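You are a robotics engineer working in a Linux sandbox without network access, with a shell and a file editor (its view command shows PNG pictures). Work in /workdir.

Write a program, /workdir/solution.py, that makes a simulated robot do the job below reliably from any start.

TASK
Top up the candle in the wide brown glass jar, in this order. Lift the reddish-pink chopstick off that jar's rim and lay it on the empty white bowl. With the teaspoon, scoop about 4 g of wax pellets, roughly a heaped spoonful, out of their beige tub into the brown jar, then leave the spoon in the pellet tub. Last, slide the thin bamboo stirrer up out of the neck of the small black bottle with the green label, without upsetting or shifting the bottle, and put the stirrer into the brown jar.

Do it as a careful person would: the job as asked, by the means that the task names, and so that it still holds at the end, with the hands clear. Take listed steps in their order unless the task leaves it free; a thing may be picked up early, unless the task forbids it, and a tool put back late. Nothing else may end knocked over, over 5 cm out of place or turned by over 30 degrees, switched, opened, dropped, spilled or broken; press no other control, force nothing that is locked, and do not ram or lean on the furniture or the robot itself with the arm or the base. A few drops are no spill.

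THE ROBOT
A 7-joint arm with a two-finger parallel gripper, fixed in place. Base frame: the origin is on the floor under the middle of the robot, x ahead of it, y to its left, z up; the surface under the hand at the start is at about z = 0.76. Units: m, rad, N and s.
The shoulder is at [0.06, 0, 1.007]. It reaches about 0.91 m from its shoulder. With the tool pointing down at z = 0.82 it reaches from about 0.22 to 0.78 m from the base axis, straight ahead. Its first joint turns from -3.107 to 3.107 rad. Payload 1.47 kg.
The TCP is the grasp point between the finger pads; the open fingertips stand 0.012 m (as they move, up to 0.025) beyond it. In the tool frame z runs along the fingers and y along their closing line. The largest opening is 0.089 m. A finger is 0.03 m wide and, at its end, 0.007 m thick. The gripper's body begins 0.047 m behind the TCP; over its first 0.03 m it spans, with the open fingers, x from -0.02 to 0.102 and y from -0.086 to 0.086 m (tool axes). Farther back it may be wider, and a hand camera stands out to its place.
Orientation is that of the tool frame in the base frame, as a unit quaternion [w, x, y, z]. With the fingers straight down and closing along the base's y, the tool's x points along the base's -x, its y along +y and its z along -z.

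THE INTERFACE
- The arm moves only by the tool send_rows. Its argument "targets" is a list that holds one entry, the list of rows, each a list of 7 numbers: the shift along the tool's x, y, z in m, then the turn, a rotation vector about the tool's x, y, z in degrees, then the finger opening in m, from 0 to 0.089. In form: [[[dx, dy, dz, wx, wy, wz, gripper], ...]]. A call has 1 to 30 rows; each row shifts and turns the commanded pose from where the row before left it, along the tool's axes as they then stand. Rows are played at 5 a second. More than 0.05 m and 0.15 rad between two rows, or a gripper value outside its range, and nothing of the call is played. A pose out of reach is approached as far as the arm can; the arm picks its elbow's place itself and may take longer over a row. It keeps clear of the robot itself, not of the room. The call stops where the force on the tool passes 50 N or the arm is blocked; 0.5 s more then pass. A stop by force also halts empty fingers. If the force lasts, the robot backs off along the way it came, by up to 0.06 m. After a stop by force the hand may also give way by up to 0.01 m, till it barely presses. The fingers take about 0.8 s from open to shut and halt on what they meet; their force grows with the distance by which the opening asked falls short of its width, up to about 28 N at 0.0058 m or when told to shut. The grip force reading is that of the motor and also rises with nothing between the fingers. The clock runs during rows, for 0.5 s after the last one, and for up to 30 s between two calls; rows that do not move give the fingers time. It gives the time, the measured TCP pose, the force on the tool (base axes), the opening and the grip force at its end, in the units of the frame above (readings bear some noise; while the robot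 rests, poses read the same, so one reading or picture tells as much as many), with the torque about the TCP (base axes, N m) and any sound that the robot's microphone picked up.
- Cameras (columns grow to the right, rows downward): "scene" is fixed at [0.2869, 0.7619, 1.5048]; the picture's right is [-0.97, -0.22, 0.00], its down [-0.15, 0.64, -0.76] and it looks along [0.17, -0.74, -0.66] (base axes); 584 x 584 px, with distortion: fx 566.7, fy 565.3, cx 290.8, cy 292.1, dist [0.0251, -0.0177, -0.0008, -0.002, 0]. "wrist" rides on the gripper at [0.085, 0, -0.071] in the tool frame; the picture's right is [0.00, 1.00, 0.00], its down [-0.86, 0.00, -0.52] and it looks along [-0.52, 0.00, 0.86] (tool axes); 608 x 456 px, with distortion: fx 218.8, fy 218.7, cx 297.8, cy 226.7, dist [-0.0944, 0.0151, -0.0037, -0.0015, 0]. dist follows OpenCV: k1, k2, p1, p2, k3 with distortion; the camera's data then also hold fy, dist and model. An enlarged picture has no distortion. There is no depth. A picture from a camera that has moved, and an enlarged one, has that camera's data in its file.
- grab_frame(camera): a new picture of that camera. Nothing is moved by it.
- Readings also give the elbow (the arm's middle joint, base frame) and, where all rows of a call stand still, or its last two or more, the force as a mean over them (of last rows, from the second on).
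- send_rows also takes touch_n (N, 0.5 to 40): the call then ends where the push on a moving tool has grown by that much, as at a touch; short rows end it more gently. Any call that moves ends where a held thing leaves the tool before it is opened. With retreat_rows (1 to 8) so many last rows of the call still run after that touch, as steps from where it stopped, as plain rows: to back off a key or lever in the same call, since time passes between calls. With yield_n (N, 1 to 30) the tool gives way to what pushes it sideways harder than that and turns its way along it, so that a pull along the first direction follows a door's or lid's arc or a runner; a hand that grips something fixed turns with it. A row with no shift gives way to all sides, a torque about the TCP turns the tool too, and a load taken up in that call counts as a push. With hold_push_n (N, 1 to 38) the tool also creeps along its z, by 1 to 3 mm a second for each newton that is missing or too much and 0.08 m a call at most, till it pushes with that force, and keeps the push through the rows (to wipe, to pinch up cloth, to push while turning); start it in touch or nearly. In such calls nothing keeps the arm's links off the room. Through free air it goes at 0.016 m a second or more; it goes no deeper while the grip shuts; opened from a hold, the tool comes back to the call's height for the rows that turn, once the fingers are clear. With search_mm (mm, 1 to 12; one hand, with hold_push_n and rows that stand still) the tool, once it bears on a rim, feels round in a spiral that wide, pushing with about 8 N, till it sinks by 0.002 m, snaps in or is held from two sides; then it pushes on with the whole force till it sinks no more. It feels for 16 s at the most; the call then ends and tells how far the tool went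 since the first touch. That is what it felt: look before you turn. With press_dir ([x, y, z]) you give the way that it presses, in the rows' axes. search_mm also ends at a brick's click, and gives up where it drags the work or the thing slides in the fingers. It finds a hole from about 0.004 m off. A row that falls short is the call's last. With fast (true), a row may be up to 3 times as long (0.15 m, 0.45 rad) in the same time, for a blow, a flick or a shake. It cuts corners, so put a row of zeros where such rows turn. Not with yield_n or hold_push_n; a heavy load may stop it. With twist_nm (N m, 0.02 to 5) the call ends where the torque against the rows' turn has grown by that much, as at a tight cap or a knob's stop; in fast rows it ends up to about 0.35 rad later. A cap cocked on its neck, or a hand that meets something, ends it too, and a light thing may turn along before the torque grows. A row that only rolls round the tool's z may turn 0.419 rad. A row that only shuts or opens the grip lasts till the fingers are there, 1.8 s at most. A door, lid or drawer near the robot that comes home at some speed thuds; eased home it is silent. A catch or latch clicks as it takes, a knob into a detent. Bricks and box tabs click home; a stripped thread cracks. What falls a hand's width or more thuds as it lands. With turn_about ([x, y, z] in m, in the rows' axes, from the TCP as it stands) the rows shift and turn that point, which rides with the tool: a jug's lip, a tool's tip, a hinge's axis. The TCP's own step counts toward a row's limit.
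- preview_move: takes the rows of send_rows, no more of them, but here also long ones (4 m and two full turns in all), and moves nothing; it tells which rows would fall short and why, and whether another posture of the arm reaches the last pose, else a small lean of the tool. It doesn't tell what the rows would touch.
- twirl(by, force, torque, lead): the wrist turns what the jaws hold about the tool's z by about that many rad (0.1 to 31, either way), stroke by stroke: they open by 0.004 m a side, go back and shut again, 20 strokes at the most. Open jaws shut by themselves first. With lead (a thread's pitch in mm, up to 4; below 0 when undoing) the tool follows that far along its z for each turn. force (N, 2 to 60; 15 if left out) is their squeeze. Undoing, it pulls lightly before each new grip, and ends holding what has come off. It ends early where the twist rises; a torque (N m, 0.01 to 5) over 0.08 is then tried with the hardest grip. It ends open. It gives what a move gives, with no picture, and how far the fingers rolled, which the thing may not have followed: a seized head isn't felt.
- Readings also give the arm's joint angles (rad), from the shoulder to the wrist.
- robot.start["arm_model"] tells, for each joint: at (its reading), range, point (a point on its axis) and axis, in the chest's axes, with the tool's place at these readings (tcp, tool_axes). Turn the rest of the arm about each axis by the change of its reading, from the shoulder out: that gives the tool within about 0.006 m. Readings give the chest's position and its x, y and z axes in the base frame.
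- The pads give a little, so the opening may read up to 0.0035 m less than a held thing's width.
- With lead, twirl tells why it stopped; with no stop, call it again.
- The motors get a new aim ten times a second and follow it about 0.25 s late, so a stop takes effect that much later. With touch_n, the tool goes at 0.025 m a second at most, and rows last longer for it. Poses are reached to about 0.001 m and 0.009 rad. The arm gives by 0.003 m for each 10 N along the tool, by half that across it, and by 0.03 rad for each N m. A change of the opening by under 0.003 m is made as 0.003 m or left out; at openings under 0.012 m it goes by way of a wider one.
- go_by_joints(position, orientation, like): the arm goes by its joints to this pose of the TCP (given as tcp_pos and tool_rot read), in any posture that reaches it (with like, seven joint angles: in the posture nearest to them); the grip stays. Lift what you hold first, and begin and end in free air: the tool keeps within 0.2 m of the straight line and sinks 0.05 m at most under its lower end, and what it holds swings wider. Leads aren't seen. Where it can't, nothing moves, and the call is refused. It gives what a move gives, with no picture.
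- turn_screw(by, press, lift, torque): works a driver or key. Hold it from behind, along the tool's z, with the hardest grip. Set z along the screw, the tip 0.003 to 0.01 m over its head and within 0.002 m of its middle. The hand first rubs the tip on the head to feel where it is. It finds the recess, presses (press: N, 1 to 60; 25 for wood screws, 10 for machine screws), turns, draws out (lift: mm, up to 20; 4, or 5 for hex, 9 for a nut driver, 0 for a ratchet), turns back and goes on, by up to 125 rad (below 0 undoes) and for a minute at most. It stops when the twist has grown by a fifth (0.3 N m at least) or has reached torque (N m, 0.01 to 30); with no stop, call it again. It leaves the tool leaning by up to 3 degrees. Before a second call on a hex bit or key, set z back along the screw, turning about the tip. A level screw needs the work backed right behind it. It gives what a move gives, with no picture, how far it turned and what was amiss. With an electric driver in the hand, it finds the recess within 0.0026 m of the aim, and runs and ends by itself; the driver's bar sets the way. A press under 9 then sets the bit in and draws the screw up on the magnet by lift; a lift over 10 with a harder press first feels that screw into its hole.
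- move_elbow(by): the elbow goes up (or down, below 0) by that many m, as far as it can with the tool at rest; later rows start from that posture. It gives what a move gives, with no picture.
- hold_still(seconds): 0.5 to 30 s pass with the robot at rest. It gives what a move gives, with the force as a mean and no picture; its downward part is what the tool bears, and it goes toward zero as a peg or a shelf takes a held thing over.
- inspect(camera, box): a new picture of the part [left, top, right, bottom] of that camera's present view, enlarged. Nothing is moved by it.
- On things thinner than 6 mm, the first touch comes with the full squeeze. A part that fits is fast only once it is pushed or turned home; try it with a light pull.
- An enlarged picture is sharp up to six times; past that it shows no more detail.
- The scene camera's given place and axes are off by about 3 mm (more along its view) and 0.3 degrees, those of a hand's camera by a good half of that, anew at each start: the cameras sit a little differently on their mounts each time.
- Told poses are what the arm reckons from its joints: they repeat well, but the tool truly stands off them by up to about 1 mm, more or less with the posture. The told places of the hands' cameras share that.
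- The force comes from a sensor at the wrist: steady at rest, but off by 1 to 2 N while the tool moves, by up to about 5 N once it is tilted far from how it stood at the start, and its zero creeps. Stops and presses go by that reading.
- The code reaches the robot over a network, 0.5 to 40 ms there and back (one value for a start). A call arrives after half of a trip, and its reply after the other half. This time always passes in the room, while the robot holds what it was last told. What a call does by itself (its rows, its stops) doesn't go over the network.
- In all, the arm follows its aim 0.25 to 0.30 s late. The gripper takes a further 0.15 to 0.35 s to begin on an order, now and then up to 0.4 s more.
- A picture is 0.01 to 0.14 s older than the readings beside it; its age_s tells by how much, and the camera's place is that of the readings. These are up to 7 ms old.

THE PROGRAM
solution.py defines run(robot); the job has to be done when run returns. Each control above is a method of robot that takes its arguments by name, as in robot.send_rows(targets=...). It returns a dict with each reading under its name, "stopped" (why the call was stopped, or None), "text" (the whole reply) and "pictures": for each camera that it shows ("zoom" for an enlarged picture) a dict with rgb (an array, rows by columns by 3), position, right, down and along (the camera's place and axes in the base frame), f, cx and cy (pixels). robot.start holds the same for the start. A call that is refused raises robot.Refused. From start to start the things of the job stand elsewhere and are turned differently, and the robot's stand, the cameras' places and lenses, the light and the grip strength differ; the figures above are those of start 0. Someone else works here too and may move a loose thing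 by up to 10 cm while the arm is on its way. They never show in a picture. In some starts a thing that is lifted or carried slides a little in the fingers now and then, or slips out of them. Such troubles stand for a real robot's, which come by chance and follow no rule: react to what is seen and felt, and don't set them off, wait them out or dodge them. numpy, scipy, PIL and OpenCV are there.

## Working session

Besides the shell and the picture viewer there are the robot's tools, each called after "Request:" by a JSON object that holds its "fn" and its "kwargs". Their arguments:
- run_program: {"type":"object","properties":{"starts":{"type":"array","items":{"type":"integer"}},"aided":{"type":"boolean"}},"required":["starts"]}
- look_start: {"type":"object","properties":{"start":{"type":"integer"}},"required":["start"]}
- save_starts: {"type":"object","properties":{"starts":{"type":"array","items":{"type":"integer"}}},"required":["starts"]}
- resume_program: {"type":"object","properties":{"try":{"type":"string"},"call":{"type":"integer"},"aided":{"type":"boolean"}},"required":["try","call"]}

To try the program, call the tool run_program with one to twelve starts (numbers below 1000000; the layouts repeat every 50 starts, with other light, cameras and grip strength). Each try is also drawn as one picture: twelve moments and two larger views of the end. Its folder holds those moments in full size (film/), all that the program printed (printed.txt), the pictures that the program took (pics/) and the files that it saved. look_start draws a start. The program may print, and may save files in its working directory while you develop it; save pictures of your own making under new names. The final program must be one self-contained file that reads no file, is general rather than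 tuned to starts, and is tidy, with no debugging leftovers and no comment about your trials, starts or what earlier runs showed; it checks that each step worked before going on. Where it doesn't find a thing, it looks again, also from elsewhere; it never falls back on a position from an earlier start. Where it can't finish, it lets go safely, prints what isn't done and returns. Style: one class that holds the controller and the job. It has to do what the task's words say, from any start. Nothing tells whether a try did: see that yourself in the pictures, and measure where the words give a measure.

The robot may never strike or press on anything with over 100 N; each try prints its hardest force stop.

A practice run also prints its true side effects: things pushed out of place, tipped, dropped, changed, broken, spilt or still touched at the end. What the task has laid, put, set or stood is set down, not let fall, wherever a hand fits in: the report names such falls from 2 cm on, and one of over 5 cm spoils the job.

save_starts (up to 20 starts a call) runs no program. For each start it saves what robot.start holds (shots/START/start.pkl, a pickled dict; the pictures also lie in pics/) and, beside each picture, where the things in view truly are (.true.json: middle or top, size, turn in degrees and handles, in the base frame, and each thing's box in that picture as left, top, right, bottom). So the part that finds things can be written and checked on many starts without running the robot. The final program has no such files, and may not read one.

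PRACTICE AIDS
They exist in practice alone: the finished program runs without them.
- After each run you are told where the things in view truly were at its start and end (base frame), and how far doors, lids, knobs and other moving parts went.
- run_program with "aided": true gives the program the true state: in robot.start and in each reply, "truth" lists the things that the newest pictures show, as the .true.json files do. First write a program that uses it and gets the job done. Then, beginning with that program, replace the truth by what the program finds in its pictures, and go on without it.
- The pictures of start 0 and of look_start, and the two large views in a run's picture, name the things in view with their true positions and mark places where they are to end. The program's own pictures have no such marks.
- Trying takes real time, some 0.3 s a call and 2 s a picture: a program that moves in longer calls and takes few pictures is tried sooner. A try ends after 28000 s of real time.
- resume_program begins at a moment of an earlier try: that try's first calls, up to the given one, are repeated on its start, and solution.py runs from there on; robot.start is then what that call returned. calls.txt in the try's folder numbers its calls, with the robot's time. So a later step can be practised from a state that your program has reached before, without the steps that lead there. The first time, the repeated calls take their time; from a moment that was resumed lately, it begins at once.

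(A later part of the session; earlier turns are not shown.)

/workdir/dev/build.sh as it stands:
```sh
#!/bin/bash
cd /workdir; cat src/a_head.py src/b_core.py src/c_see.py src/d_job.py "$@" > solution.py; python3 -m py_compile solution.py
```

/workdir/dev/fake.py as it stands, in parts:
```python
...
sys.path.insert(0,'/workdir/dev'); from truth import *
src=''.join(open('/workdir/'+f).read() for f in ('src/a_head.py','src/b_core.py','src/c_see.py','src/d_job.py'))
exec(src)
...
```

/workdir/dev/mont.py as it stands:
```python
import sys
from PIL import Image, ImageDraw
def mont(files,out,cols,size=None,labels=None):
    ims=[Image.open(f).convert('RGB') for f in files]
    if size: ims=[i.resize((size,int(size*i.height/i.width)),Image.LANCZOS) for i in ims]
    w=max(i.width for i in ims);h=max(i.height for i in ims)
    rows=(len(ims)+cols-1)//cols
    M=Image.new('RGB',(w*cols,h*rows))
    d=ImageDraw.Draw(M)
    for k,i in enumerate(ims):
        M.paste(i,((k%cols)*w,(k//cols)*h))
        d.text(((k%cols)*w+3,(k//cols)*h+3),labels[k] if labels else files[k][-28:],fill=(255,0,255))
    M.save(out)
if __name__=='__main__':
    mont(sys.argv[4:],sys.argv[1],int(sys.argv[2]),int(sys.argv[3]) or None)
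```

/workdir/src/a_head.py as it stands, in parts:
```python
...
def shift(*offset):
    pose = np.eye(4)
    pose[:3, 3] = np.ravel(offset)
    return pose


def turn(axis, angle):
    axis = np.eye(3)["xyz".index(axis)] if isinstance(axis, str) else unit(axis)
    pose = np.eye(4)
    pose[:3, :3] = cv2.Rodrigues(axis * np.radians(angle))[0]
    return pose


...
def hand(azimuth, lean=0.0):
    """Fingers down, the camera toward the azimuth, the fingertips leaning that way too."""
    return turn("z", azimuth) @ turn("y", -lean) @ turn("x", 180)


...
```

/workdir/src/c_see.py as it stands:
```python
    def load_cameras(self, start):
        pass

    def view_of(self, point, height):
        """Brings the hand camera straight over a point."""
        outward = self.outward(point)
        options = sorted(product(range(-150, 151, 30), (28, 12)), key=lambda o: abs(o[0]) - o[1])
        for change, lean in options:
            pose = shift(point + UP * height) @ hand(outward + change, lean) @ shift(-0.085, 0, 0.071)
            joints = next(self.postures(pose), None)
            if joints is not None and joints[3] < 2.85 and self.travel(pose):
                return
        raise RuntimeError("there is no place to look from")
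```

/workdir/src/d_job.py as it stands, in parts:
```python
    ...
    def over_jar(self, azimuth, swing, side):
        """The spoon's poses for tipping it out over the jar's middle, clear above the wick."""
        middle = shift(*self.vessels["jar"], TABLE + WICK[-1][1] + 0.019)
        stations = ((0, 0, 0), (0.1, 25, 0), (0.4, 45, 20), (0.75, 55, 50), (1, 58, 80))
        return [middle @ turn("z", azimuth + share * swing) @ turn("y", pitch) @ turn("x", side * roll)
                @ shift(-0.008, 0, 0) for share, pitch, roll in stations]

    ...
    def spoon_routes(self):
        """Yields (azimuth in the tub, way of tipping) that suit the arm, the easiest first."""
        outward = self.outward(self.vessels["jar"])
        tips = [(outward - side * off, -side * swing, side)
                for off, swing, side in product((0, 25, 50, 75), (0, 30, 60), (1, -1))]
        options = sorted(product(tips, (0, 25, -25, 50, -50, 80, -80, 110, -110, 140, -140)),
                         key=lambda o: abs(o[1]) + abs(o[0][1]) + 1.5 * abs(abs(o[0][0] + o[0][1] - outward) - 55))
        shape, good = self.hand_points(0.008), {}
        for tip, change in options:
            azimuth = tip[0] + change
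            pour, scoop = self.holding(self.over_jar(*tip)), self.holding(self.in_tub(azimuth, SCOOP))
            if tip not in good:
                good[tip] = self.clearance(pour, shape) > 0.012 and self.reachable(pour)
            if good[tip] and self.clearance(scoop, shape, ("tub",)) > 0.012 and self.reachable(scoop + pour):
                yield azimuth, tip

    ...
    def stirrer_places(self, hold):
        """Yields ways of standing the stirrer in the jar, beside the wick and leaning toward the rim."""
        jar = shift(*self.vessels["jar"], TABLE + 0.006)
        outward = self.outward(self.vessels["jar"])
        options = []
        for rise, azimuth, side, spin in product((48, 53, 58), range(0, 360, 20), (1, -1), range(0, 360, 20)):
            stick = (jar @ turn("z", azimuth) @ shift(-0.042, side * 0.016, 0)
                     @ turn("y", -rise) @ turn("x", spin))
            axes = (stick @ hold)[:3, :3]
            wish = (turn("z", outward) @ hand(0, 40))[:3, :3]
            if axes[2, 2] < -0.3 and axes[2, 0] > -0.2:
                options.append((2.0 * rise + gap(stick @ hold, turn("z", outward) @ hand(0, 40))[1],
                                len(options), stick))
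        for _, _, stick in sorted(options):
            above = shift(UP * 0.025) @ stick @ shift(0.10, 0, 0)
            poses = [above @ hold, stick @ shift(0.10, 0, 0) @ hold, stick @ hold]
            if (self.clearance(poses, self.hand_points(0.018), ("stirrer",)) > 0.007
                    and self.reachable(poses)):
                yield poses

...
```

View /workdir/start0/pics/000_scene.png

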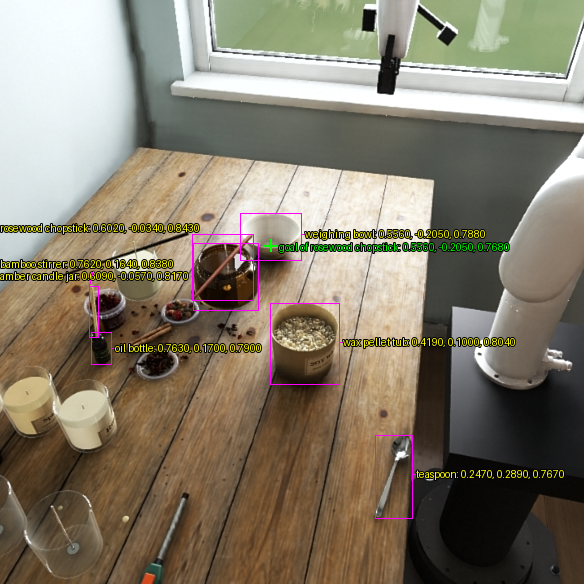

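```bash
cd /workdir; export OMP_NUM_THREADS=1; python3 - <<'E'
p='src/d_job.py'; s=open(p).read()
s=s.replace('''        stations = ((0, 0, 0), (0.1, 25, 0), (0.4, 45, 20), (0.75, 55, 50), (1, 58, 80))
        return [middle @ turn("z", azimuth + share * swing) @ turn("y", pitch) @ turn("x", side * roll)
                @ shift(-0.008, 0, 0) for share, pitch, roll in stations]''','''        stations = ((0, 0, 0), (0.2, 10, 22), (0.5, 25, 48), (0.8, 40, 72), (1, 50, 92))
        return [middle @ turn("z", azimuth + share * swing) @ turn("y", pitch) @ turn("x", side * roll)
                @ shift(-0.005, side * 0.005, 0) for share, pitch, roll in stations]''')
s=s.replace('''product((0, 25, 50, 75), (0, 30, 60), (1, -1))]''','''product((15, 35, 55, 80), (0, 30), (1, -1))]''')
s=s.replace('''            wish = (turn("z", outward) @ hand(0, 40))[:3, :3]\n''','')
open(p,'w').write(s)
E
(python3 dev/fake.py $(seq 0 24) > /tmp/f1.txt &  python3 dev/fake.py $(seq 25 49) > /tmp/f2.txt; wait); cat /tmp/f1.txt /tmp/f2.txt
```

```text
 0 chopstick s0.178 tilt0 lay tilt0 rot43 t0.1| spoon n5 clr151 az0 tip-55,0,1 t0.0| stirrer s0.142 tilt40 put tilt70 rise48 t0.4
 1 chopstick s0.178 tilt15 lay tilt0 rot15 t0.3| spoon n5 clr174 az0 tip-35,0,1 t0.1| stirrer s0.140 tilt47 put tilt51 rise48 t2.5
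 2 chopstick s0.178 tilt0 lay tilt0 rot12 t0.2| spoon n4 clr72 az0 tip-55,0,1 t0.0| stirrer s0.142 tilt37 put tilt70 rise48 t0.4
 3 chopstick s0.178 tilt0 lay tilt0 rot2 t0.1| spoon n4 clr68 az0 tip55,0,-1 t0.0| stirrer s0.142 tilt37 put tilt70 rise48 t0.5
 4 chopstick s0.178 tilt0 lay tilt0 rot13 t0.1| spoon n4 clr22 az0 tip-55,0,1 t0.0| stirrer s0.142 tilt37 put tilt70 rise48 t0.4
 5 chopstick s0.178 tilt0 lay tilt0 rot57 t0.5| spoon n4 clr95 az0 tip-55,0,1 t0.0| stirrer s0.142 tilt37 put tilt70 rise48 t0.4
 6 chopstick s0.178 tilt0 lay tilt0 rot13 t0.2| spoon n5 clr82 az0 tip-55,0,1 t0.0| stirrer s0.142 tilt37 put tilt70 rise48 t0.6
 7 chopstick s0.178 tilt0 lay tilt15 rot15 t1.2| spoon n1 clr137 az0 tip55,0,-1 t0.0| stirrer s0.142 tilt36 put tilt51 rise48 t0.4
 8 chopstick s0.178 tilt0 lay tilt0 rot2 t0.3| spoon n4 clr44 az0 tip-55,0,1 t0.0| stirrer s0.142 tilt40 put tilt70 rise48 t0.4
 9 chopstick s0.178 tilt15 lay tilt0 rot59 t0.7| spoon n4 clr110 az0 tip-55,0,1 t0.0| stirrer s0.142 tilt37 put tilt70 rise48 t0.5
10 chopstick s0.178 tilt0 lay tilt0 rot13 t0.4| spoon n5 clr359 az0 tip55,0,-1 t0.0| stirrer s0.142 tilt37 put tilt70 rise48 t0.4
11 chopstick s0.178 tilt0 lay tilt0 rot32 t0.3| spoon n4 clr84 az0 tip55,0,-1 t0.0| stirrer s0.142 tilt37 put tilt70 rise48 t0.4
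12 chopstick s0.178 tilt0 lay tilt0 rot28 t0.6| spoon n5 clr161 az0 tip-55,0,1 t0.0| stirrer s0.142 tilt36 put tilt51 rise48 t0.4
13 chopstick s0.178 tilt15 lay tilt0 rot19 t0.4| spoon n4 clr173 az0 tip-55,0,1 t0.0| stirrer s0.142 tilt37 put tilt70 rise48 t0.4
14 chopstick s0.178 tilt15 lay tilt0 rot15 t0.3| spoon n5 clr48 az0 tip-55,0,1 t0.0| stirrer s0.142 tilt37 put tilt70 rise48 t0.4
15 chopstick s0.178 tilt15 lay tilt0 rot31 t0.3| spoon n3 clr81 az0 tip-55,0,1 t0.0| stirrer s0.140 tilt47 put tilt51 rise48 t1.4
16 chopstick s0.178 tilt0 lay tilt15 rot74 t2.2| spoon n5 clr233 az0 tip-55,0,1 t0.0| stirrer s0.142 tilt37 put tilt70 rise48 t0.4
17 chopstick s0.178 tilt15 lay tilt0 rot19 t1.1| spoon n4 clr215 az0 tip-55,0,1 t0.0| stirrer s0.142 tilt37 put tilt70 rise48 t0.4
18 chopstick s0.178 tilt15 lay tilt0 rot15 t0.3| spoon n4 clr67 az0 tip-55,0,1 t0.0| stirrer s0.142 tilt37 put tilt70 rise48 t0.4
19 chopstick s0.178 tilt0 lay tilt0 rot43 t0.5| spoon n5 clr154 az0 tip55,0,-1 t0.0| stirrer s0.142 tilt37 put tilt70 rise48 t0.4
20 chopstick s0.178 tilt0 lay tilt0 rot72 t1.1| spoon n4 clr342 az0 tip55,0,-1 t0.0| stirrer s0.142 tilt40 put tilt70 rise48 t0.4
21 chopstick s0.178 tilt0 lay tilt0 rot58 t1.1| spoon n4 clr293 az0 tip-55,0,1 t0.0| stirrer s0.142 tilt37 put tilt70 rise48 t0.4
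22 chopstick s0.178 tilt0 lay tilt0 rot13 t0.6| spoon n4 clr202 az0 tip-55,0,1 t0.0| stirrer s0.142 tilt39 put tilt72 rise48 t0.4
23 chopstick s0.178 tilt15 lay tilt30 rot23 t2.3| spoon n4 clr81 az0 tip-55,0,1 t0.0| stirrer s0.142 tilt37 put tilt70 rise48 t0.4
24 chopstick s0.178 tilt15 lay tilt0 rot44 t0.5| spoon n4 clr62 az0 tip-55,0,1 t0.0| stirrer s0.140 tilt47 put tilt51 rise48 t1.5
25 chopstick s0.178 tilt15 lay tilt0 rot15 t0.4| spoon n5 clr52 az0 tip-55,0,1 t0.0| stirrer s0.140 tilt47 put tilt51 rise48 t1.4
26 chopstick s0.178 tilt15 lay tilt30 rot23 t3.3| spoon n5 clr257 az0 tip35,0,-1 t0.1| stirrer s0.140 tilt47 put tilt51 rise48 t2.3
27 chopstick s0.178 tilt15 lay tilt0 rot44 t1.4| spoon n4 clr106 az0 tip-55,0,1 t0.0| stirrer s0.142 tilt37 put tilt70 rise48 t0.4
28 chopstick s0.178 tilt0 lay tilt0 rot42 t0.6| spoon n3 clr14 az0 tip-55,0,1 t0.1| stirrer s0.142 tilt36 put tilt51 rise48 t0.4
29 chopstick s0.178 tilt0 lay tilt0 rot58 t1.0| spoon n4 clr344 az0 tip55,0,-1 t0.1| stirrer s0.142 tilt37 put tilt70 rise48 t0.4
30 chopstick s0.178 tilt0 lay tilt0 rot28 t0.2| spoon n4 clr71 az0 tip-55,0,1 t0.0| stirrer s0.142 tilt37 put tilt70 rise48 t0.9
31 chopstick s0.178 tilt15 lay tilt0 rot44 t1.1| spoon n4 clr192 az0 tip-55,0,1 t0.0| stirrer s0.142 tilt37 put tilt70 rise48 t0.4
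32 chopstick s0.178 tilt0 lay tilt0 rot43 t0.4| spoon n5 clr77 az0 tip-55,0,1 t0.0| stirrer s0.142 tilt37 put tilt45 rise48 t0.5
33 chopstick s0.178 tilt0 lay tilt30 rot30 t3.1| spoon n4 clr237 az0 tip-55,0,1 t0.0| stirrer s0.142 tilt37 put tilt70 rise48 t0.4
34 chopstick s0.178 tilt0 lay tilt0 rot43 t0.8| spoon n4 clr118 az0 tip-55,0,1 t0.0| stirrer s0.142 tilt37 put tilt70 rise48 t0.4
35 chopstick s0.178 tilt15 lay tilt0 rot44 t0.5| spoon n3 clr71 az0 tip-35,0,1 t0.1| stirrer s0.140 tilt47 put tilt51 rise48 t2.4
36 chopstick s0.178 tilt0 lay tilt0 rot13 t0.2| spoon n3 clr137 az0 tip-55,0,1 t0.0| stirrer s0.142 tilt37 put tilt70 rise48 t0.4
37 chopstick s0.178 tilt0 lay tilt0 rot43 t0.6| spoon n4 clr224 az0 tip-55,0,1 t0.0| stirrer s0.142 tilt37 put tilt70 rise48 t0.4
38 chopstick s0.178 tilt15 lay tilt0 rot19 t0.4| spoon n4 clr98 az0 tip-55,0,1 t0.0| stirrer s0.142 tilt37 put tilt70 rise48 t0.4
39 chopstick s0.178 tilt0 lay tilt0 rot72 t0.7| spoon n5 clr130 az0 tip-55,0,1 t0.0| stirrer s0.142 tilt37 put tilt70 rise48 t0.4
40 chopstick s0.178 tilt15 lay tilt0 rot15 t0.2| spoon n4 clr54 az0 tip-55,0,1 t0.0| stirrer s0.142 tilt37 put tilt70 rise48 t0.4
41 chopstick s0.178 tilt15 lay tilt0 rot15 t0.4| spoon n4 clr249 az0 tip-55,0,1 t0.0| stirrer s0.142 tilt37 put tilt70 rise48 t0.4
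42 chopstick s0.178 tilt15 lay tilt0 rot44 t0.7| spoon n4 clr328 az0 tip55,0,-1 t0.0| stirrer s0.142 tilt37 put tilt70 rise48 t0.4
43 chopstick s0.178 tilt15 lay tilt0 rot19 t0.3| spoon n5 clr97 az0 tip-55,0,1 t0.0| stirrer s0.142 tilt37 put tilt70 rise48 t0.4
44 chopstick s0.178 tilt0 lay tilt0 rot2 t0.2| spoon n4 clr90 az0 tip-55,0,1 t0.0| stirrer s0.142 tilt41 put tilt72 rise48 t0.4
45 chopstick s0.178 tilt15 lay tilt0 rot31 t0.4| spoon n4 clr181 az0 tip-55,0,1 t0.0| stirrer s0.142 tilt37 put tilt70 rise48 t0.4
46 chopstick s0.178 tilt0 lay tilt0 rot73 t1.4| spoon n5 clr162 az0 tip-55,0,1 t0.0| stirrer s0.142 tilt37 put tilt70 rise48 t0.4
47 chopstick s0.178 tilt0 lay tilt0 rot43 t1.0| spoon n4 clr221 az0 tip-55,0,1 t0.0| stirrer s0.142 tilt37 put tilt70 rise48 t0.4
48 chopstick s0.178 tilt0 lay tilt0 rot2 t0.3| spoon n5 clr133 az0 tip-55,0,1 t0.0| stirrer s0.142 tilt36 put tilt51 rise48 t0.4
49 chopstick s0.178 tilt0 lay tilt0 rot42 t0.3| spoon n5 clr141 az0 tip-55,0,1 t0.0| stirrer s0.142 tilt37 put tilt70 rise48 t0.4
```

```bash
cd /workdir; dev/build.sh dev/aided.py dev/stub.py
```

```text
(no output)
```

Request:
{"fn": "run_program", "kwargs": {"starts": [0,1,7], "aided": true}}

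```text
start 0: the program ran to its end; ended at 156 s after 100 calls; force stops 0; side effects: none; picture: runs/010_start0/film.png
truly, at the start (base frame, m): rosewood chopstick middle [0.602, -0.034, 0.843], turned 77.0 degrees; weighing bowl middle [0.556, -0.205, 0.788], turned -90.0 degrees; teaspoon middle [0.247, 0.289, 0.767], turned -102.0 degrees; wax pellet tub middle [0.419, 0.1, 0.804], turned -124.0 degrees; amber candle jar middle [0.609, -0.057, 0.817], turned -90.0 degrees; bamboo stirrer middle [0.762, 0.164, 0.838], turned 78.0 degrees; oil bottle middle [0.763, 0.17, 0.79], turned -102.0 degrees
truly, at the end (base frame, m): rosewood chopstick middle [0.548, -0.192, 0.82], turned 120.0 degrees; weighing bowl middle [0.556, -0.205, 0.788], turned -90.0 degrees; teaspoon middle [0.407, 0.12, 0.84], turned -60.0 degrees; wax pellet tub middle [0.418, 0.101, 0.804], turned -122.0 degrees; amber candle jar middle [0.609, -0.057, 0.817], turned -90.0 degrees; bamboo stirrer middle [0.598, -0.046, 0.812], turned 28.0 degrees; oil bottle middle [0.763, 0.17, 0.79], turned -102.0 degrees; dark chopstick middle [0.791, -0.012, 0.851], turned 45.0 degrees; rose petal middle [0.587, 0.048, 0.763], turned -57.0 degrees; rose petal middle [0.562, 0.049, 0.763], turned 11.0 degrees; rose bud middle [0.651, 0.024, 0.765], turned -79.0 degrees; rose petal middle [0.571, 0.055, 0.763], turned -80.0 degrees; rose bud middle [0.66, 0.012, 0.765], turned -78.0 degrees; rose petal middle [0.529, 0.054, 0.763], turned 8.0 degrees; rose bud middle [0.656, 0.035, 0.766], turned 105.0 degrees; rose bud middle [0.676, 0.015, 0.767], turned -115.0 degrees
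truly, parts that move: lighter key slides from 0 (shut) to 4 (open) mm: -0 at the start, -0 to -0 on the way, -0 at the end
   [16] hold chopstick: off [-0.7 -0.1  1. ] tilt 0 vs 0 op 0.006
   [19] hold chopstick: off [-1.1  0.2  0.9] tilt 0 vs 0 op 0.006
   [21] hold chopstick: off [-0.5  0.   1.2] tilt 0 vs 0 op 0.006
   [47] hold spoon: off [-0.2 -0.3 -0.7] tilt 0 vs 0 op 0.008
   [52] hold spoon: off [-0.4 -0.4 -0.3] tilt 0 vs 0 op 0.008
   [58] hold spoon: off [-0.3  0.1 -2.7] tilt 4 vs 0 op 0.008
   [66] hold spoon: off [-0.7  0.1 -2.5] tilt 4 vs 0 op 0.008
   [89] hold stirrer: off [-0.2 -3.  -0.5] tilt 81 vs 79 op 0.0048
   [92] hold stirrer: off [-0.  -3.2 -0. ] tilt 53 vs 48 op 0.0048
   [95] MOVED stirrer [0.592, -0.046, 0.824] 37.0 -> [0.597, -0.045, 0.813] 29.0 tilt 45 tcp [0.5546, -0.0718, 0.873]
The job is done.
cpu 2.456626488

start 1: the program ran to its end; ended at 156 s after 100 calls; force stops 0; side effects: none; picture: runs/010_start1/film.png
truly, at the start (base frame, m): rosewood chopstick middle [0.284, 0.702, 0.843], turned 168.0 degrees; weighing bowl middle [0.46, 0.579, 0.788], turned -98.0 degrees; teaspoon middle [0.054, 0.541, 0.767], turned -74.0 degrees; wax pellet tub middle [0.43, 0.399, 0.804], turned -155.0 degrees; amber candle jar middle [0.307, 0.709, 0.817], turned 0.0 degrees; bamboo stirrer middle [0.085, 0.862, 0.838], turned 168.0 degrees; oil bottle middle [0.079, 0.863, 0.79], turned -12.0 degrees
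truly, at the end (base frame, m): rosewood chopstick middle [0.446, 0.582, 0.82], turned 165.0 degrees; weighing bowl middle [0.46, 0.579, 0.788], turned -98.0 degrees; teaspoon middle [0.412, 0.386, 0.84], turned 37.0 degrees; wax pellet tub middle [0.429, 0.398, 0.804], turned -155.0 degrees; amber candle jar middle [0.307, 0.709, 0.817], turned 0.0 degrees; bamboo stirrer middle [0.316, 0.718, 0.812], turned 156.0 degrees; oil bottle middle [0.079, 0.863, 0.79], turned -12.0 degrees; dark chopstick middle [0.262, 0.891, 0.851], turned 135.0 degrees; rose petal middle [0.202, 0.687, 0.763], turned 33.0 degrees; rose petal middle [0.201, 0.662, 0.763], turned 101.0 degrees; rose petal middle [0.195, 0.671, 0.763], turned 10.0 degrees; rose bud middle [0.225, 0.751, 0.765], turned 11.0 degrees; rose bud middle [0.238, 0.76, 0.765], turned 12.0 degrees; rose petal middle [0.196, 0.629, 0.763], turned 98.0 degrees; rose bud middle [0.214, 0.756, 0.766], turned -165.0 degrees; rose bud middle [0.235, 0.776, 0.767], turned -25.0 degrees
   [16] hold chopstick: off [-0.4  0.4 -0.4] tilt 1 vs 0 op 0.0065
   [19] hold chopstick: off [-0.8 -0.1 -0.3] tilt 15 vs 0 op 0.0065
   [21] hold chopstick: off [ 0.   0.6 -0.1] tilt 14 vs 0 op 0.0065
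   [47] hold spoon: off [0.1 0.1 0. ] tilt 0 vs 0 op 0.0081
   [52] hold spoon: off [-0.1  0.1 -0.3] tilt 0 vs 0 op 0.0081
   [58] hold spoon: off [-0.5  0.1 -3.2] tilt 5 vs 0 op 0.0081
   [66] hold spoon: off [-0.   0.4 -3.3] tilt 5 vs 0 op 0.0081
   [89] hold stirrer: off [ 0.7 -3.6  0.1] tilt 82 vs 79 op 0.0047
   [92] hold stirrer: off [ 1.5 -3.3 -0.9] tilt 52 vs 48 op 0.0044
   [95] MOVED stirrer [0.319, 0.723, 0.827] 159.0 -> [0.313, 0.726, 0.819] 161.0 tilt 46 tcp [0.353, 0.703, 0.8771]
   [97] MOVED stirrer [0.313, 0.726, 0.819] 162.0 -> [0.316, 0.718, 0.812] 156.0 tilt 38 tcp [0.3587, 0.6635, 0.9086]
The job is done.
cpu 4.535139211

start 7: the program ran to its end; ended at 150 s after 104 calls; force stops 0; side effects: chopstick dark was pushed out of place; picture: runs/010_start7/film.png
truly, at the start (base frame, m): rosewood chopstick middle [0.602, -0.334, 0.843], turned 77.0 degrees; weighing bowl middle [0.681, -0.502, 0.788], turned -95.0 degrees; teaspoon middle [0.468, -0.061, 0.767], turned 172.0 degrees; wax pellet tub middle [0.402, -0.308, 0.804], turned -61.0 degrees; amber candle jar middle [0.609, -0.357, 0.817], turned -90.0 degrees; bamboo stirrer middle [0.762, -0.136, 0.838], turned 78.0 degrees; oil bottle middle [0.763, -0.13, 0.79], turned -102.0 degrees
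truly, at the end (base frame, m): rosewood chopstick middle [0.686, -0.488, 0.82], turned 75.0 degrees; weighing bowl middle [0.681, -0.502, 0.788], turned -95.0 degrees; teaspoon middle [0.377, -0.319, 0.837], turned 22.0 degrees; wax pellet tub middle [0.403, -0.308, 0.804], turned -60.0 degrees; amber candle jar middle [0.609, -0.357, 0.817], turned -90.0 degrees; bamboo stirrer middle [0.608, -0.361, 0.811], turned 65.0 degrees; oil bottle middle [0.763, -0.13, 0.79], turned -102.0 degrees; rose petal middle [0.564, -0.259, 0.763], turned -119.0 degrees; rose petal middle [0.587, -0.252, 0.763], turned -57.0 degrees; rose petal middle [0.562, -0.251, 0.763], turned 11.0 degrees; rose bud middle [0.651, -0.276, 0.765], turned -79.0 degrees; rose petal middle [0.571, -0.245, 0.763], turned -80.0 degrees; rose bud middle [0.66, -0.288, 0.765], turned -78.0 degrees; rose petal middle [0.529, -0.246, 0.763], turned 8.0 degrees; rose bud middle [0.656, -0.265, 0.766], turned 105.0 degrees; rose bud middle [0.676, -0.285, 0.767], turned -115.0 degrees
   [16] hold chopstick: off [-1.3 -0.4  0.4] tilt 0 vs 0 op 0.0061
   [19] hold chopstick: off [-0.3 -0.4  0.6] tilt 15 vs 0 op 0.0061
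   [21] hold chopstick: off [-0.5  0.1  0.3] tilt 15 vs 0 op 0.0061
   [23] MOVED chopstick [0.685, -0.488, 0.824] 75.0 -> [0.686, -0.488, 0.82] 75.0 tilt 0 tcp [0.6985, -0.4195, 0.8391]
Trying to lay the chopstick on the bowl: the arm fell short.
   [51] hold spoon: off [-0.   0.  -0.7] tilt 0 vs 0 op 0.008
   [56] hold spoon: off [-0.3  0.8  3.2] tilt 11 vs 0 op 0.008
   [62] hold spoon: off [0.  0.8 0.2] tilt 7 vs 0 op 0.008
   [70] hold spoon: off [0.4 0.3 1.3] tilt 9 vs 0 op 0.008
   [73] MOVED spoon [0.381, -0.317, 0.839] 23.0 -> [0.378, -0.319, 0.837] 22.0 tilt 30 tcp [0.3738, -0.3194, 0.8673]
   [93] hold stirrer: off [-0.1 -2.7 -1.4] tilt 82 vs 79 op 0.0044
   [96] hold stirrer: off [-0.3 -1.8 -1.3] tilt 50 vs 48 op 0.0044
   [99] MOVED stirrer [0.592, -0.416, 0.882] 60.0 -> [0.607, -0.363, 0.815] 64.0 tilt 34 tcp [0.5672, -0.4483, 0.9342]
   [100] MOVED stirrer [0.607, -0.363, 0.815] 64.0 -> [0.608, -0.361, 0.811] 65.0 tilt 36 tcp [0.5672, -0.4483, 0.9342]
The job is done.
cpu 2.804714675
```

View /workdir/runs/010_start0/film.png

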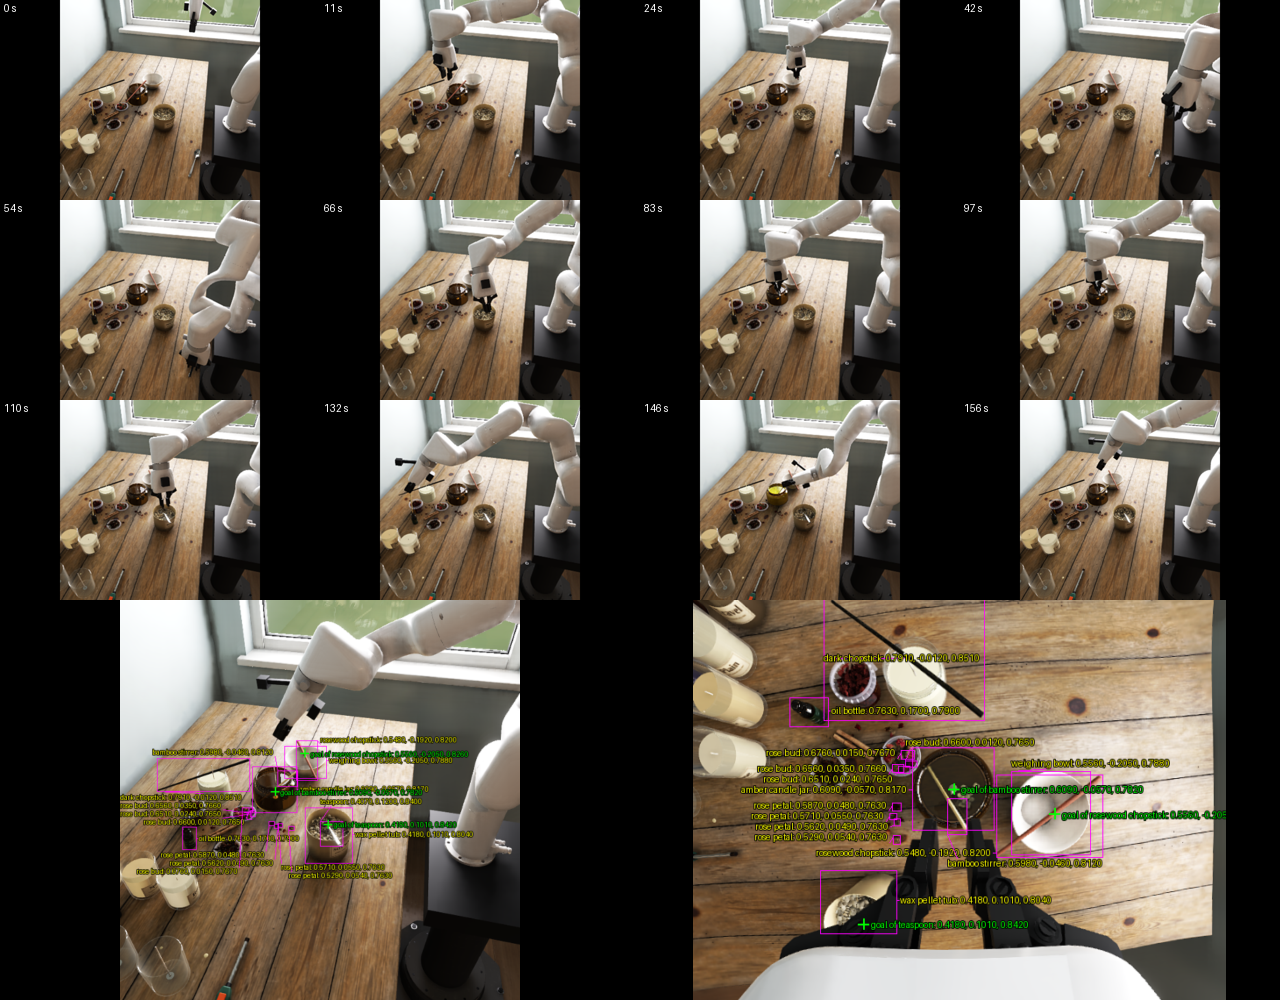

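```bash
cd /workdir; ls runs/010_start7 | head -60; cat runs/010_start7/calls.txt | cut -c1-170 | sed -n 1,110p
```

```text
calls.txt
film
film.png
log.jsonl
pics
printed.txt
solution.py
v002_wrist.png
v004_wrist.png
v009_wrist.png
v011_wrist.png
v016_wrist.png
v019_wrist.png
v021_wrist.png
v029_wrist.png
v031_wrist.png
v033_wrist.png
v035_wrist.png
v037_wrist.png
v042_wrist.png
v044_wrist.png
v051_wrist.png
v056_wrist.png
v060_zoom.png
v062_wrist.png
v067_zoom.png
v070_wrist.png
v077_wrist.png
v079_wrist.png
v081_wrist.png
v086_wrist.png
v088_wrist.png
v093_wrist.png
v096_wrist.png
v104_wrist.png
1 3.2 s go_by_joints
2 3.2 s grab_frame
3 4.9 s go_by_joints
4 4.9 s grab_frame
5 7.1 s send_rows
6 9.4 s go_by_joints
7 9.4 s preview_move
8 10.6 s send_rows
9 10.6 s grab_frame
10 12.8 s send_rows
11 12.8 s grab_frame
12 15.2 s send_rows
13 16.7 s send_rows
14 17.9 s send_rows
15 19.0 s send_rows
16 19.0 s grab_frame
17 19.3 s preview_move
18 21.9 s send_rows
19 21.9 s grab_frame
20 24.8 s send_rows
21 24.8 s grab_frame
22 27.1 s send_rows
23 28.5 s send_rows
24 30.1 s send_rows
25 31.7 s send_rows
26 33.0 s send_rows
27 34.8 s send_rows
28 36.9 s go_by_joints
29 36.9 s grab_frame
30 38.6 s go_by_joints
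31 38.6 s grab_frame
32 39.4 s go_by_joints
33 39.4 s grab_frame
34 40.9 s go_by_joints
35 40.9 s grab_frame
36 42.5 s go_by_joints
37 42.5 s grab_frame
38 43.5 s send_rows
39 47.4 s go_by_joints
40 47.4 s preview_move
41 48.9 s send_rows
42 48.9 s grab_frame
43 51.9 s send_rows
44 51.9 s grab_frame
45 52.9 s send_rows
46 54.7 s send_rows
47 55.5 s send_rows
48 57.0 s send_rows
49 58.2 s send_rows
50 59.9 s send_rows
51 59.9 s grab_frame
52 61.4 s send_rows
53 66.7 s go_by_joints
54 66.7 s preview_move
55 67.9 s send_rows
56 67.9 s grab_frame
57 70.3 s send_rows
58 76.8 s send_rows
59 79.8 s send_rows
60 79.8 s inspect
61 85.6 s send_rows
62 85.6 s grab_frame
63 92.2 s send_rows
64 94.2 s send_rows
65 95.7 s hold_still
66 99.8 s send_rows
67 99.8 s inspect
68 99.9 s preview_move
69 102.8 s send_rows
70 102.8 s grab_frame
71 104.8 s send_rows
72 108.8 s send_rows
73 110.2 s send_rows
74 112.3 s send_rows
75 113.6 s send_rows
76 115.4 s go_by_joints
77 115.4 s grab_frame
78 116.9 s go_by_joints
79 117.0 s grab_frame
80 118.2 s go_by_joints
81 118.2 s grab_frame
82 119.8 s send_rows
83 121.0 s go_by_joints
84 121.0 s preview_move
85 121.9 s send_rows
86 121.9 s grab_frame
87 124.1 s send_rows
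88 124.1 s grab_frame
89 126.5 s send_rows
90 128.3 s send_rows
91 132.4 s send_rows
92 134.0 s send_rows
93 134.0 s grab_frame
94 134.2 s preview_move
95 139.2 s send_rows
96 139.2 s grab_frame
97 140.9 s send_rows
98 142.8 s send_rows
99 144.2 s send_rows
100 145.2 s hold_still
101 147.5 s send_rows
102 148.5 s send_rows
103 150.4 s go_by_joints
104 150.4 s grab_frame
```

View /workdir/runs/010_start7/film.png

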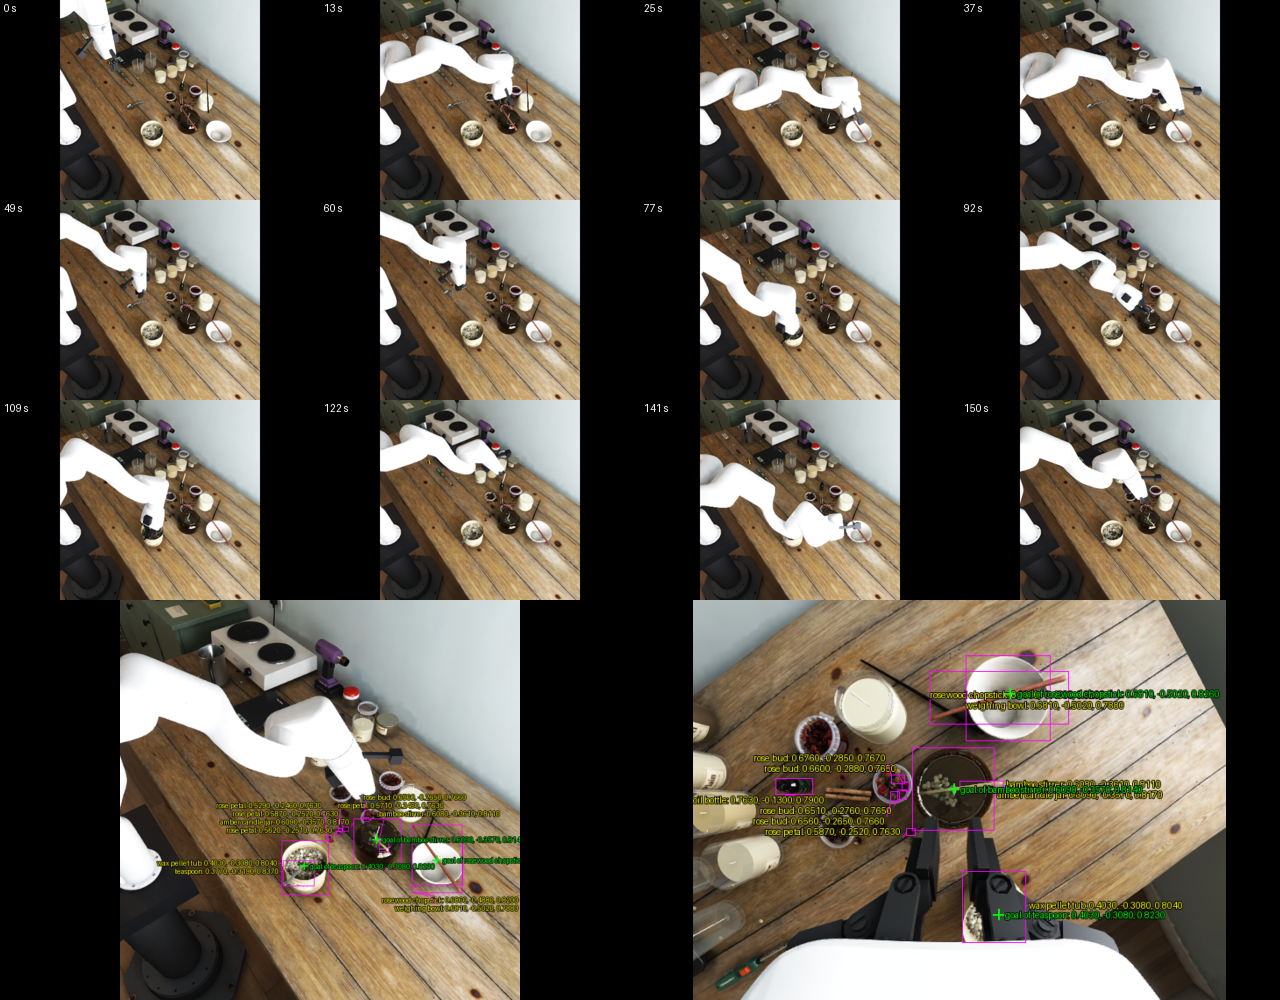

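```bash
cd /workdir/runs/010_start7; python3 ../../dev/mont.py /tmp/m.png 3 0 v016_wrist.png v019_wrist.png v081_wrist.png v086_wrist.png v093_wrist.png v096_wrist.png; python3 - <<'E'
import json
for l in open('log.jsonl'):
    d=json.loads(l)
    if d['n'] in list(range(17,29))+list(range(78,104)) and d['tcp_pos']: print(d['n'],d['what'],d['tcp_pos'],d['tool_rot'],d['opening'],d['contact_force'],d['joint angles'],(d['stopped'] or '')[:50])
E
```

```text
18 send_rows [0.6991, -0.4191, 0.9048] [0.079, -0.602, 0.787, -0.105] 0.0061 [0.0, -0.1, -0.4] [-0.595, 1.038, -0.023, 0.716, 0.115, 1.141, 1.196] 
20 send_rows [0.6987, -0.4195, 0.8478] [0.079, -0.602, 0.788, -0.103] 0.0061 [-0.9, 0.0, -0.3] [-0.593, 1.058, -0.023, 0.843, 0.124, 0.998, 1.18] 
22 send_rows [0.6985, -0.4195, 0.8391] [0.079, -0.606, 0.785, -0.104] 0.0061 [-0.3, 0.2, -0.4] [-0.593, 1.065, -0.021, 0.855, 0.126, 0.979, 1.168] stopped in row 9: the force on the tool changed by
23 send_rows [0.6985, -0.4195, 0.8391] [0.079, -0.606, 0.785, -0.104] 0.0181 [-0.3, 0.1, -0.1] [-0.593, 1.065, -0.021, 0.855, 0.126, 0.979, 1.168] 
24 send_rows [0.6914, -0.4168, 0.8674] [0.079, -0.606, 0.785, -0.104] 0.0181 [-0.7, -0.3, -0.8] [-0.595, 0.988, -0.024, 0.909, 0.127, 1.002, 1.166] 
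25 send_rows [0.6895, -0.4165, 0.9798] [0.08, -0.606, 0.785, -0.106] 0.0181 [-0.8, 0.2, -0.1] [-0.613, 1.072, 0.003, 0.438, 0.087, 1.381, 1.211] 
26 send_rows [0.6895, -0.4166, 0.9801] [0.08, -0.606, 0.785, -0.106] 0.026 [-0.6, -0.1, -0.6] [-0.613, 1.07, 0.003, 0.44, 0.087, 1.379, 1.21] 
27 send_rows [0.6772, -0.4124, 1.0192] [0.081, -0.605, 0.785, -0.109] 0.026 [-0.3, 0.5, -0.4] [-0.628, 1.005, 0.047, 0.445, 0.049, 1.435, 1.218] 
28 go_by_joints [0.6483, -0.4754, 1.0019] [0.081, 0.915, -0.323, 0.227] 0.026 [-1.4, -0.2, -0.5] [-0.684, 0.67, 0.007, 1.18, -0.007, 0.805, 0.003] 
78 go_by_joints [0.5746, -0.3342, 1.0022] [0.07, 0.931, -0.276, 0.23] 0.0184 [-0.8, -0.3, -0.7] [-0.623, 0.15, 0.049, 1.943, -0.019, 0.564, 0.014] 
80 go_by_joints [0.6033, -0.1042, 1.0025] [0.025, 0.966, -0.091, 0.242] 0.0184 [-1.2, 0.0, -1.2] [-0.41, -0.047, 0.22, 2.183, 0.012, 0.511, -0.009] 
82 send_rows [0.6033, -0.1057, 1.0022] [0.024, 0.965, -0.092, 0.242] 0.0264 [-1.0, -0.5, -0.9] [-0.412, -0.045, 0.218, 2.182, 0.017, 0.513, -0.014] 
83 go_by_joints [0.7194, -0.1407, 1.0023] [-0.037, 0.944, -0.121, 0.304] 0.0264 [-0.5, -0.6, -1.2] [-0.253, 0.304, 0.03, 1.803, 0.283, 0.44, -0.192] 
85 send_rows [0.7187, -0.1396, 0.9537] [-0.037, 0.944, -0.121, 0.306] 0.0264 [-1.1, -0.1, -1.1] [-0.271, 0.363, 0.061, 1.866, 0.332, 0.314, -0.248] 
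87 send_rows [0.7396, -0.1403, 0.9253] [-0.036, 0.944, -0.121, 0.306] 0.0264 [-1.5, -0.2, -0.9] [-0.264, 0.468, 0.066, 1.794, 0.332, 0.279, -0.25] 
89 send_rows [0.7544, -0.1402, 0.9054] [-0.036, 0.944, -0.121, 0.306] 0.0264 [-1.4, 0.3, -1.3] [-0.257, 0.545, 0.068, 1.738, 0.328, 0.258, -0.246] 
90 send_rows [0.7542, -0.1402, 0.9042] [-0.036, 0.944, -0.121, 0.306] 0.0044 [-1.6, 0.0, -1.4] [-0.258, 0.546, 0.068, 1.738, 0.328, 0.257, -0.248] 
91 send_rows [0.7515, -0.1499, 0.9735] [-0.036, 0.944, -0.121, 0.305] 0.0044 [-0.9, 0.4, -1.4] [-0.253, 0.445, 0.03, 1.682, 0.291, 0.417, -0.206] 
92 send_rows [0.7514, -0.15, 1.0333] [-0.036, 0.944, -0.122, 0.305] 0.0044 [-1.0, -0.1, -1.1] [-0.239, 0.389, 0.002, 1.592, 0.25, 0.562, -0.154] 
95 send_rows [0.5603, -0.4612, 0.9739] [-0.239, 0.84, -0.328, 0.36] 0.0044 [-0.7, 0.5, -1.1] [-0.955, 0.506, 0.005, 1.571, 1.059, 0.958, -0.808] 
97 send_rows [0.5606, -0.4611, 0.949] [-0.238, 0.842, -0.329, 0.355] 0.0044 [-0.3, 0.1, -0.8] [-0.953, 0.538, 0.01, 1.583, 1.072, 0.932, -0.841] 
98 send_rows [0.5672, -0.4483, 0.9343] [-0.237, 0.842, -0.329, 0.355] 0.0044 [-0.7, 0.5, -1.2] [-0.935, 0.534, 0.023, 1.625, 1.1, 0.888, -0.871] stopped in row 7: the force on the tool changed by
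99 send_rows [0.5672, -0.4483, 0.9342] [-0.237, 0.842, -0.329, 0.355] 0.0181 [-0.5, 0.6, -1.1] [-0.935, 0.536, 0.023, 1.625, 1.1, 0.888, -0.871] 
100 hold_still [0.5672, -0.4483, 0.9342] [-0.237, 0.842, -0.329, 0.355] 0.0181 [-0.6, 0.5, -1.2] [-0.935, 0.536, 0.023, 1.625, 1.1, 0.888, -0.871] 
101 send_rows [0.529, -0.4569, 0.9661] [-0.237, 0.842, -0.329, 0.355] 0.0181 [-0.5, 0.2, -1.3] [-0.983, 0.445, -0.007, 1.669, 1.066, 0.97, -0.86] 
102 send_rows [0.5287, -0.4568, 1.003] [-0.236, 0.842, -0.33, 0.355] 0.0181 [-1.0, 0.3, -1.6] [-0.977, 0.405, -0.021, 1.634, 1.026, 1.018, -0.787] 
103 go_by_joints [0.5739, -0.3345, 1.002] [0.07, 0.93, -0.275, 0.232] 0.0181 [-1.6, -0.4, -0.9] [-0.55, 0.147, -0.028, 1.951, 0.003, 0.553, -0.003] 
```

View /tmp/m.png

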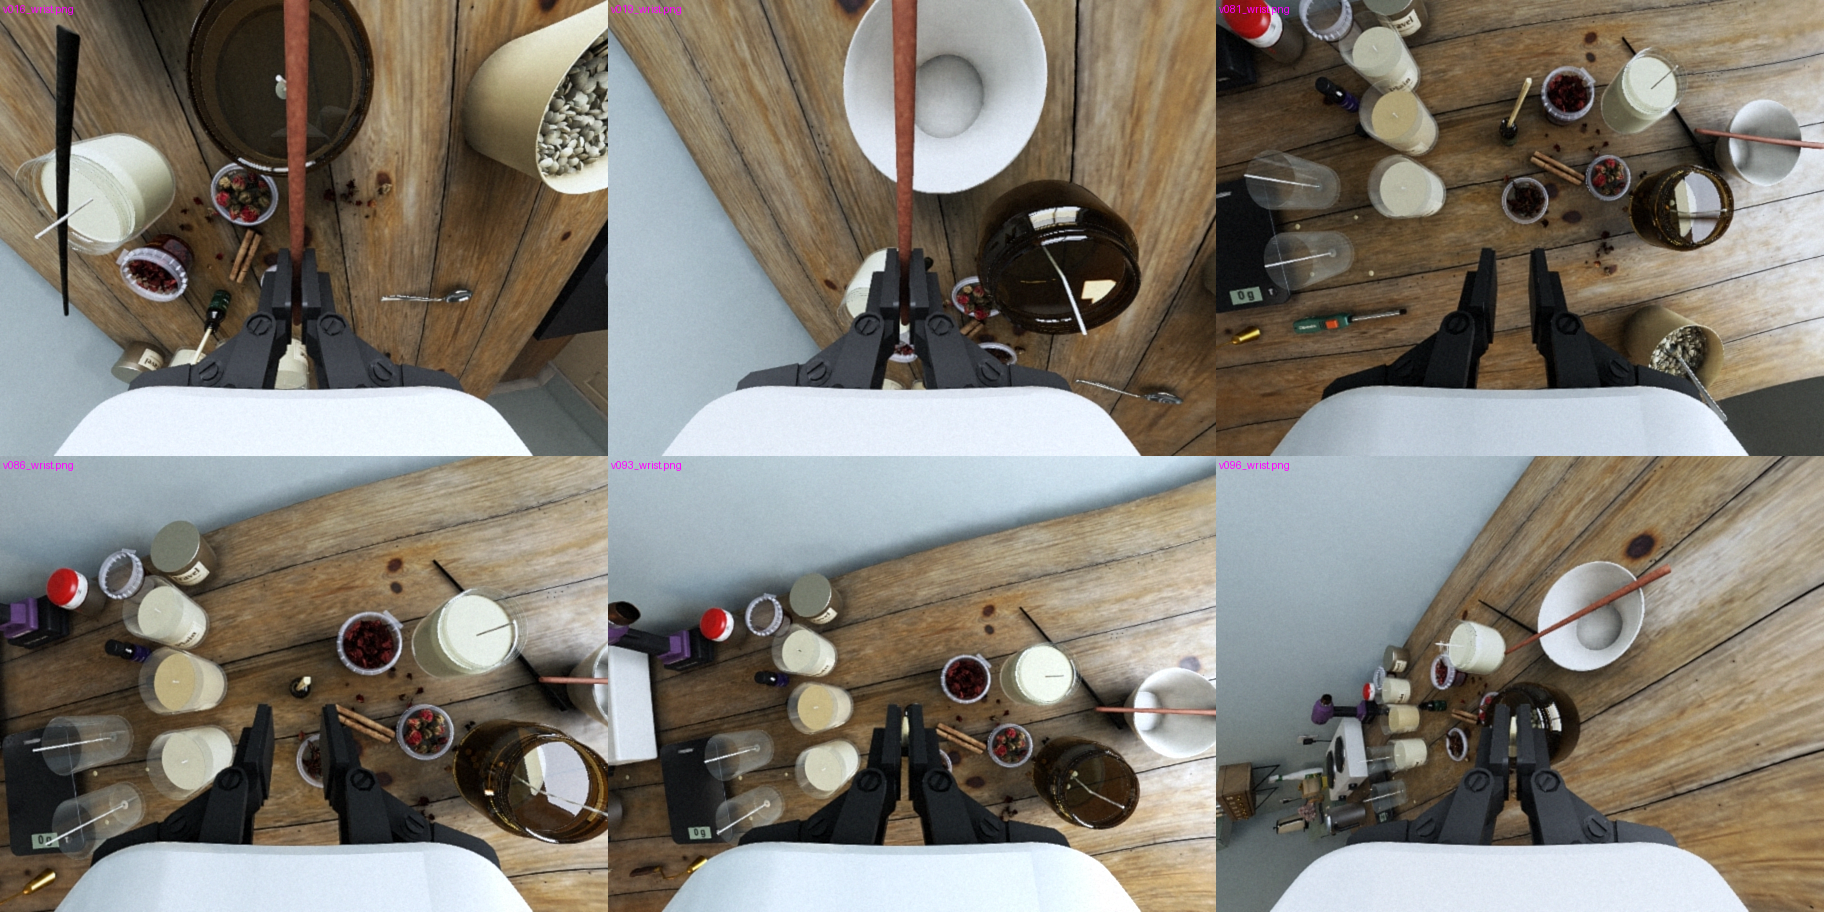

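```bash
cd /workdir/runs/010_start7; python3 ../../dev/mont.py /tmp/m.png 3 500 v021_wrist.png v029_wrist.png v031_wrist.png v060_zoom.png ../010_start0/v056_zoom.png ../010_start1/v056_zoom.png v067_zoom.png ../010_start0/v063_zoom.png ../010_start1/v063_zoom.png; grep -o '"n": 98.*' log.jsonl | grep -o '"stopped".*'
```

```text
"stopped": "stopped in row 7: the force on the tool changed by as much as was asked; the commanded pose now lies on the row's line, as far along as the tool got", "joint angles": [-0.935, 0.534, 0.023, 1.625, 1.1, 0.888, -0.871], "contact_force": [-0.7, 0.5, -1.2]}
```

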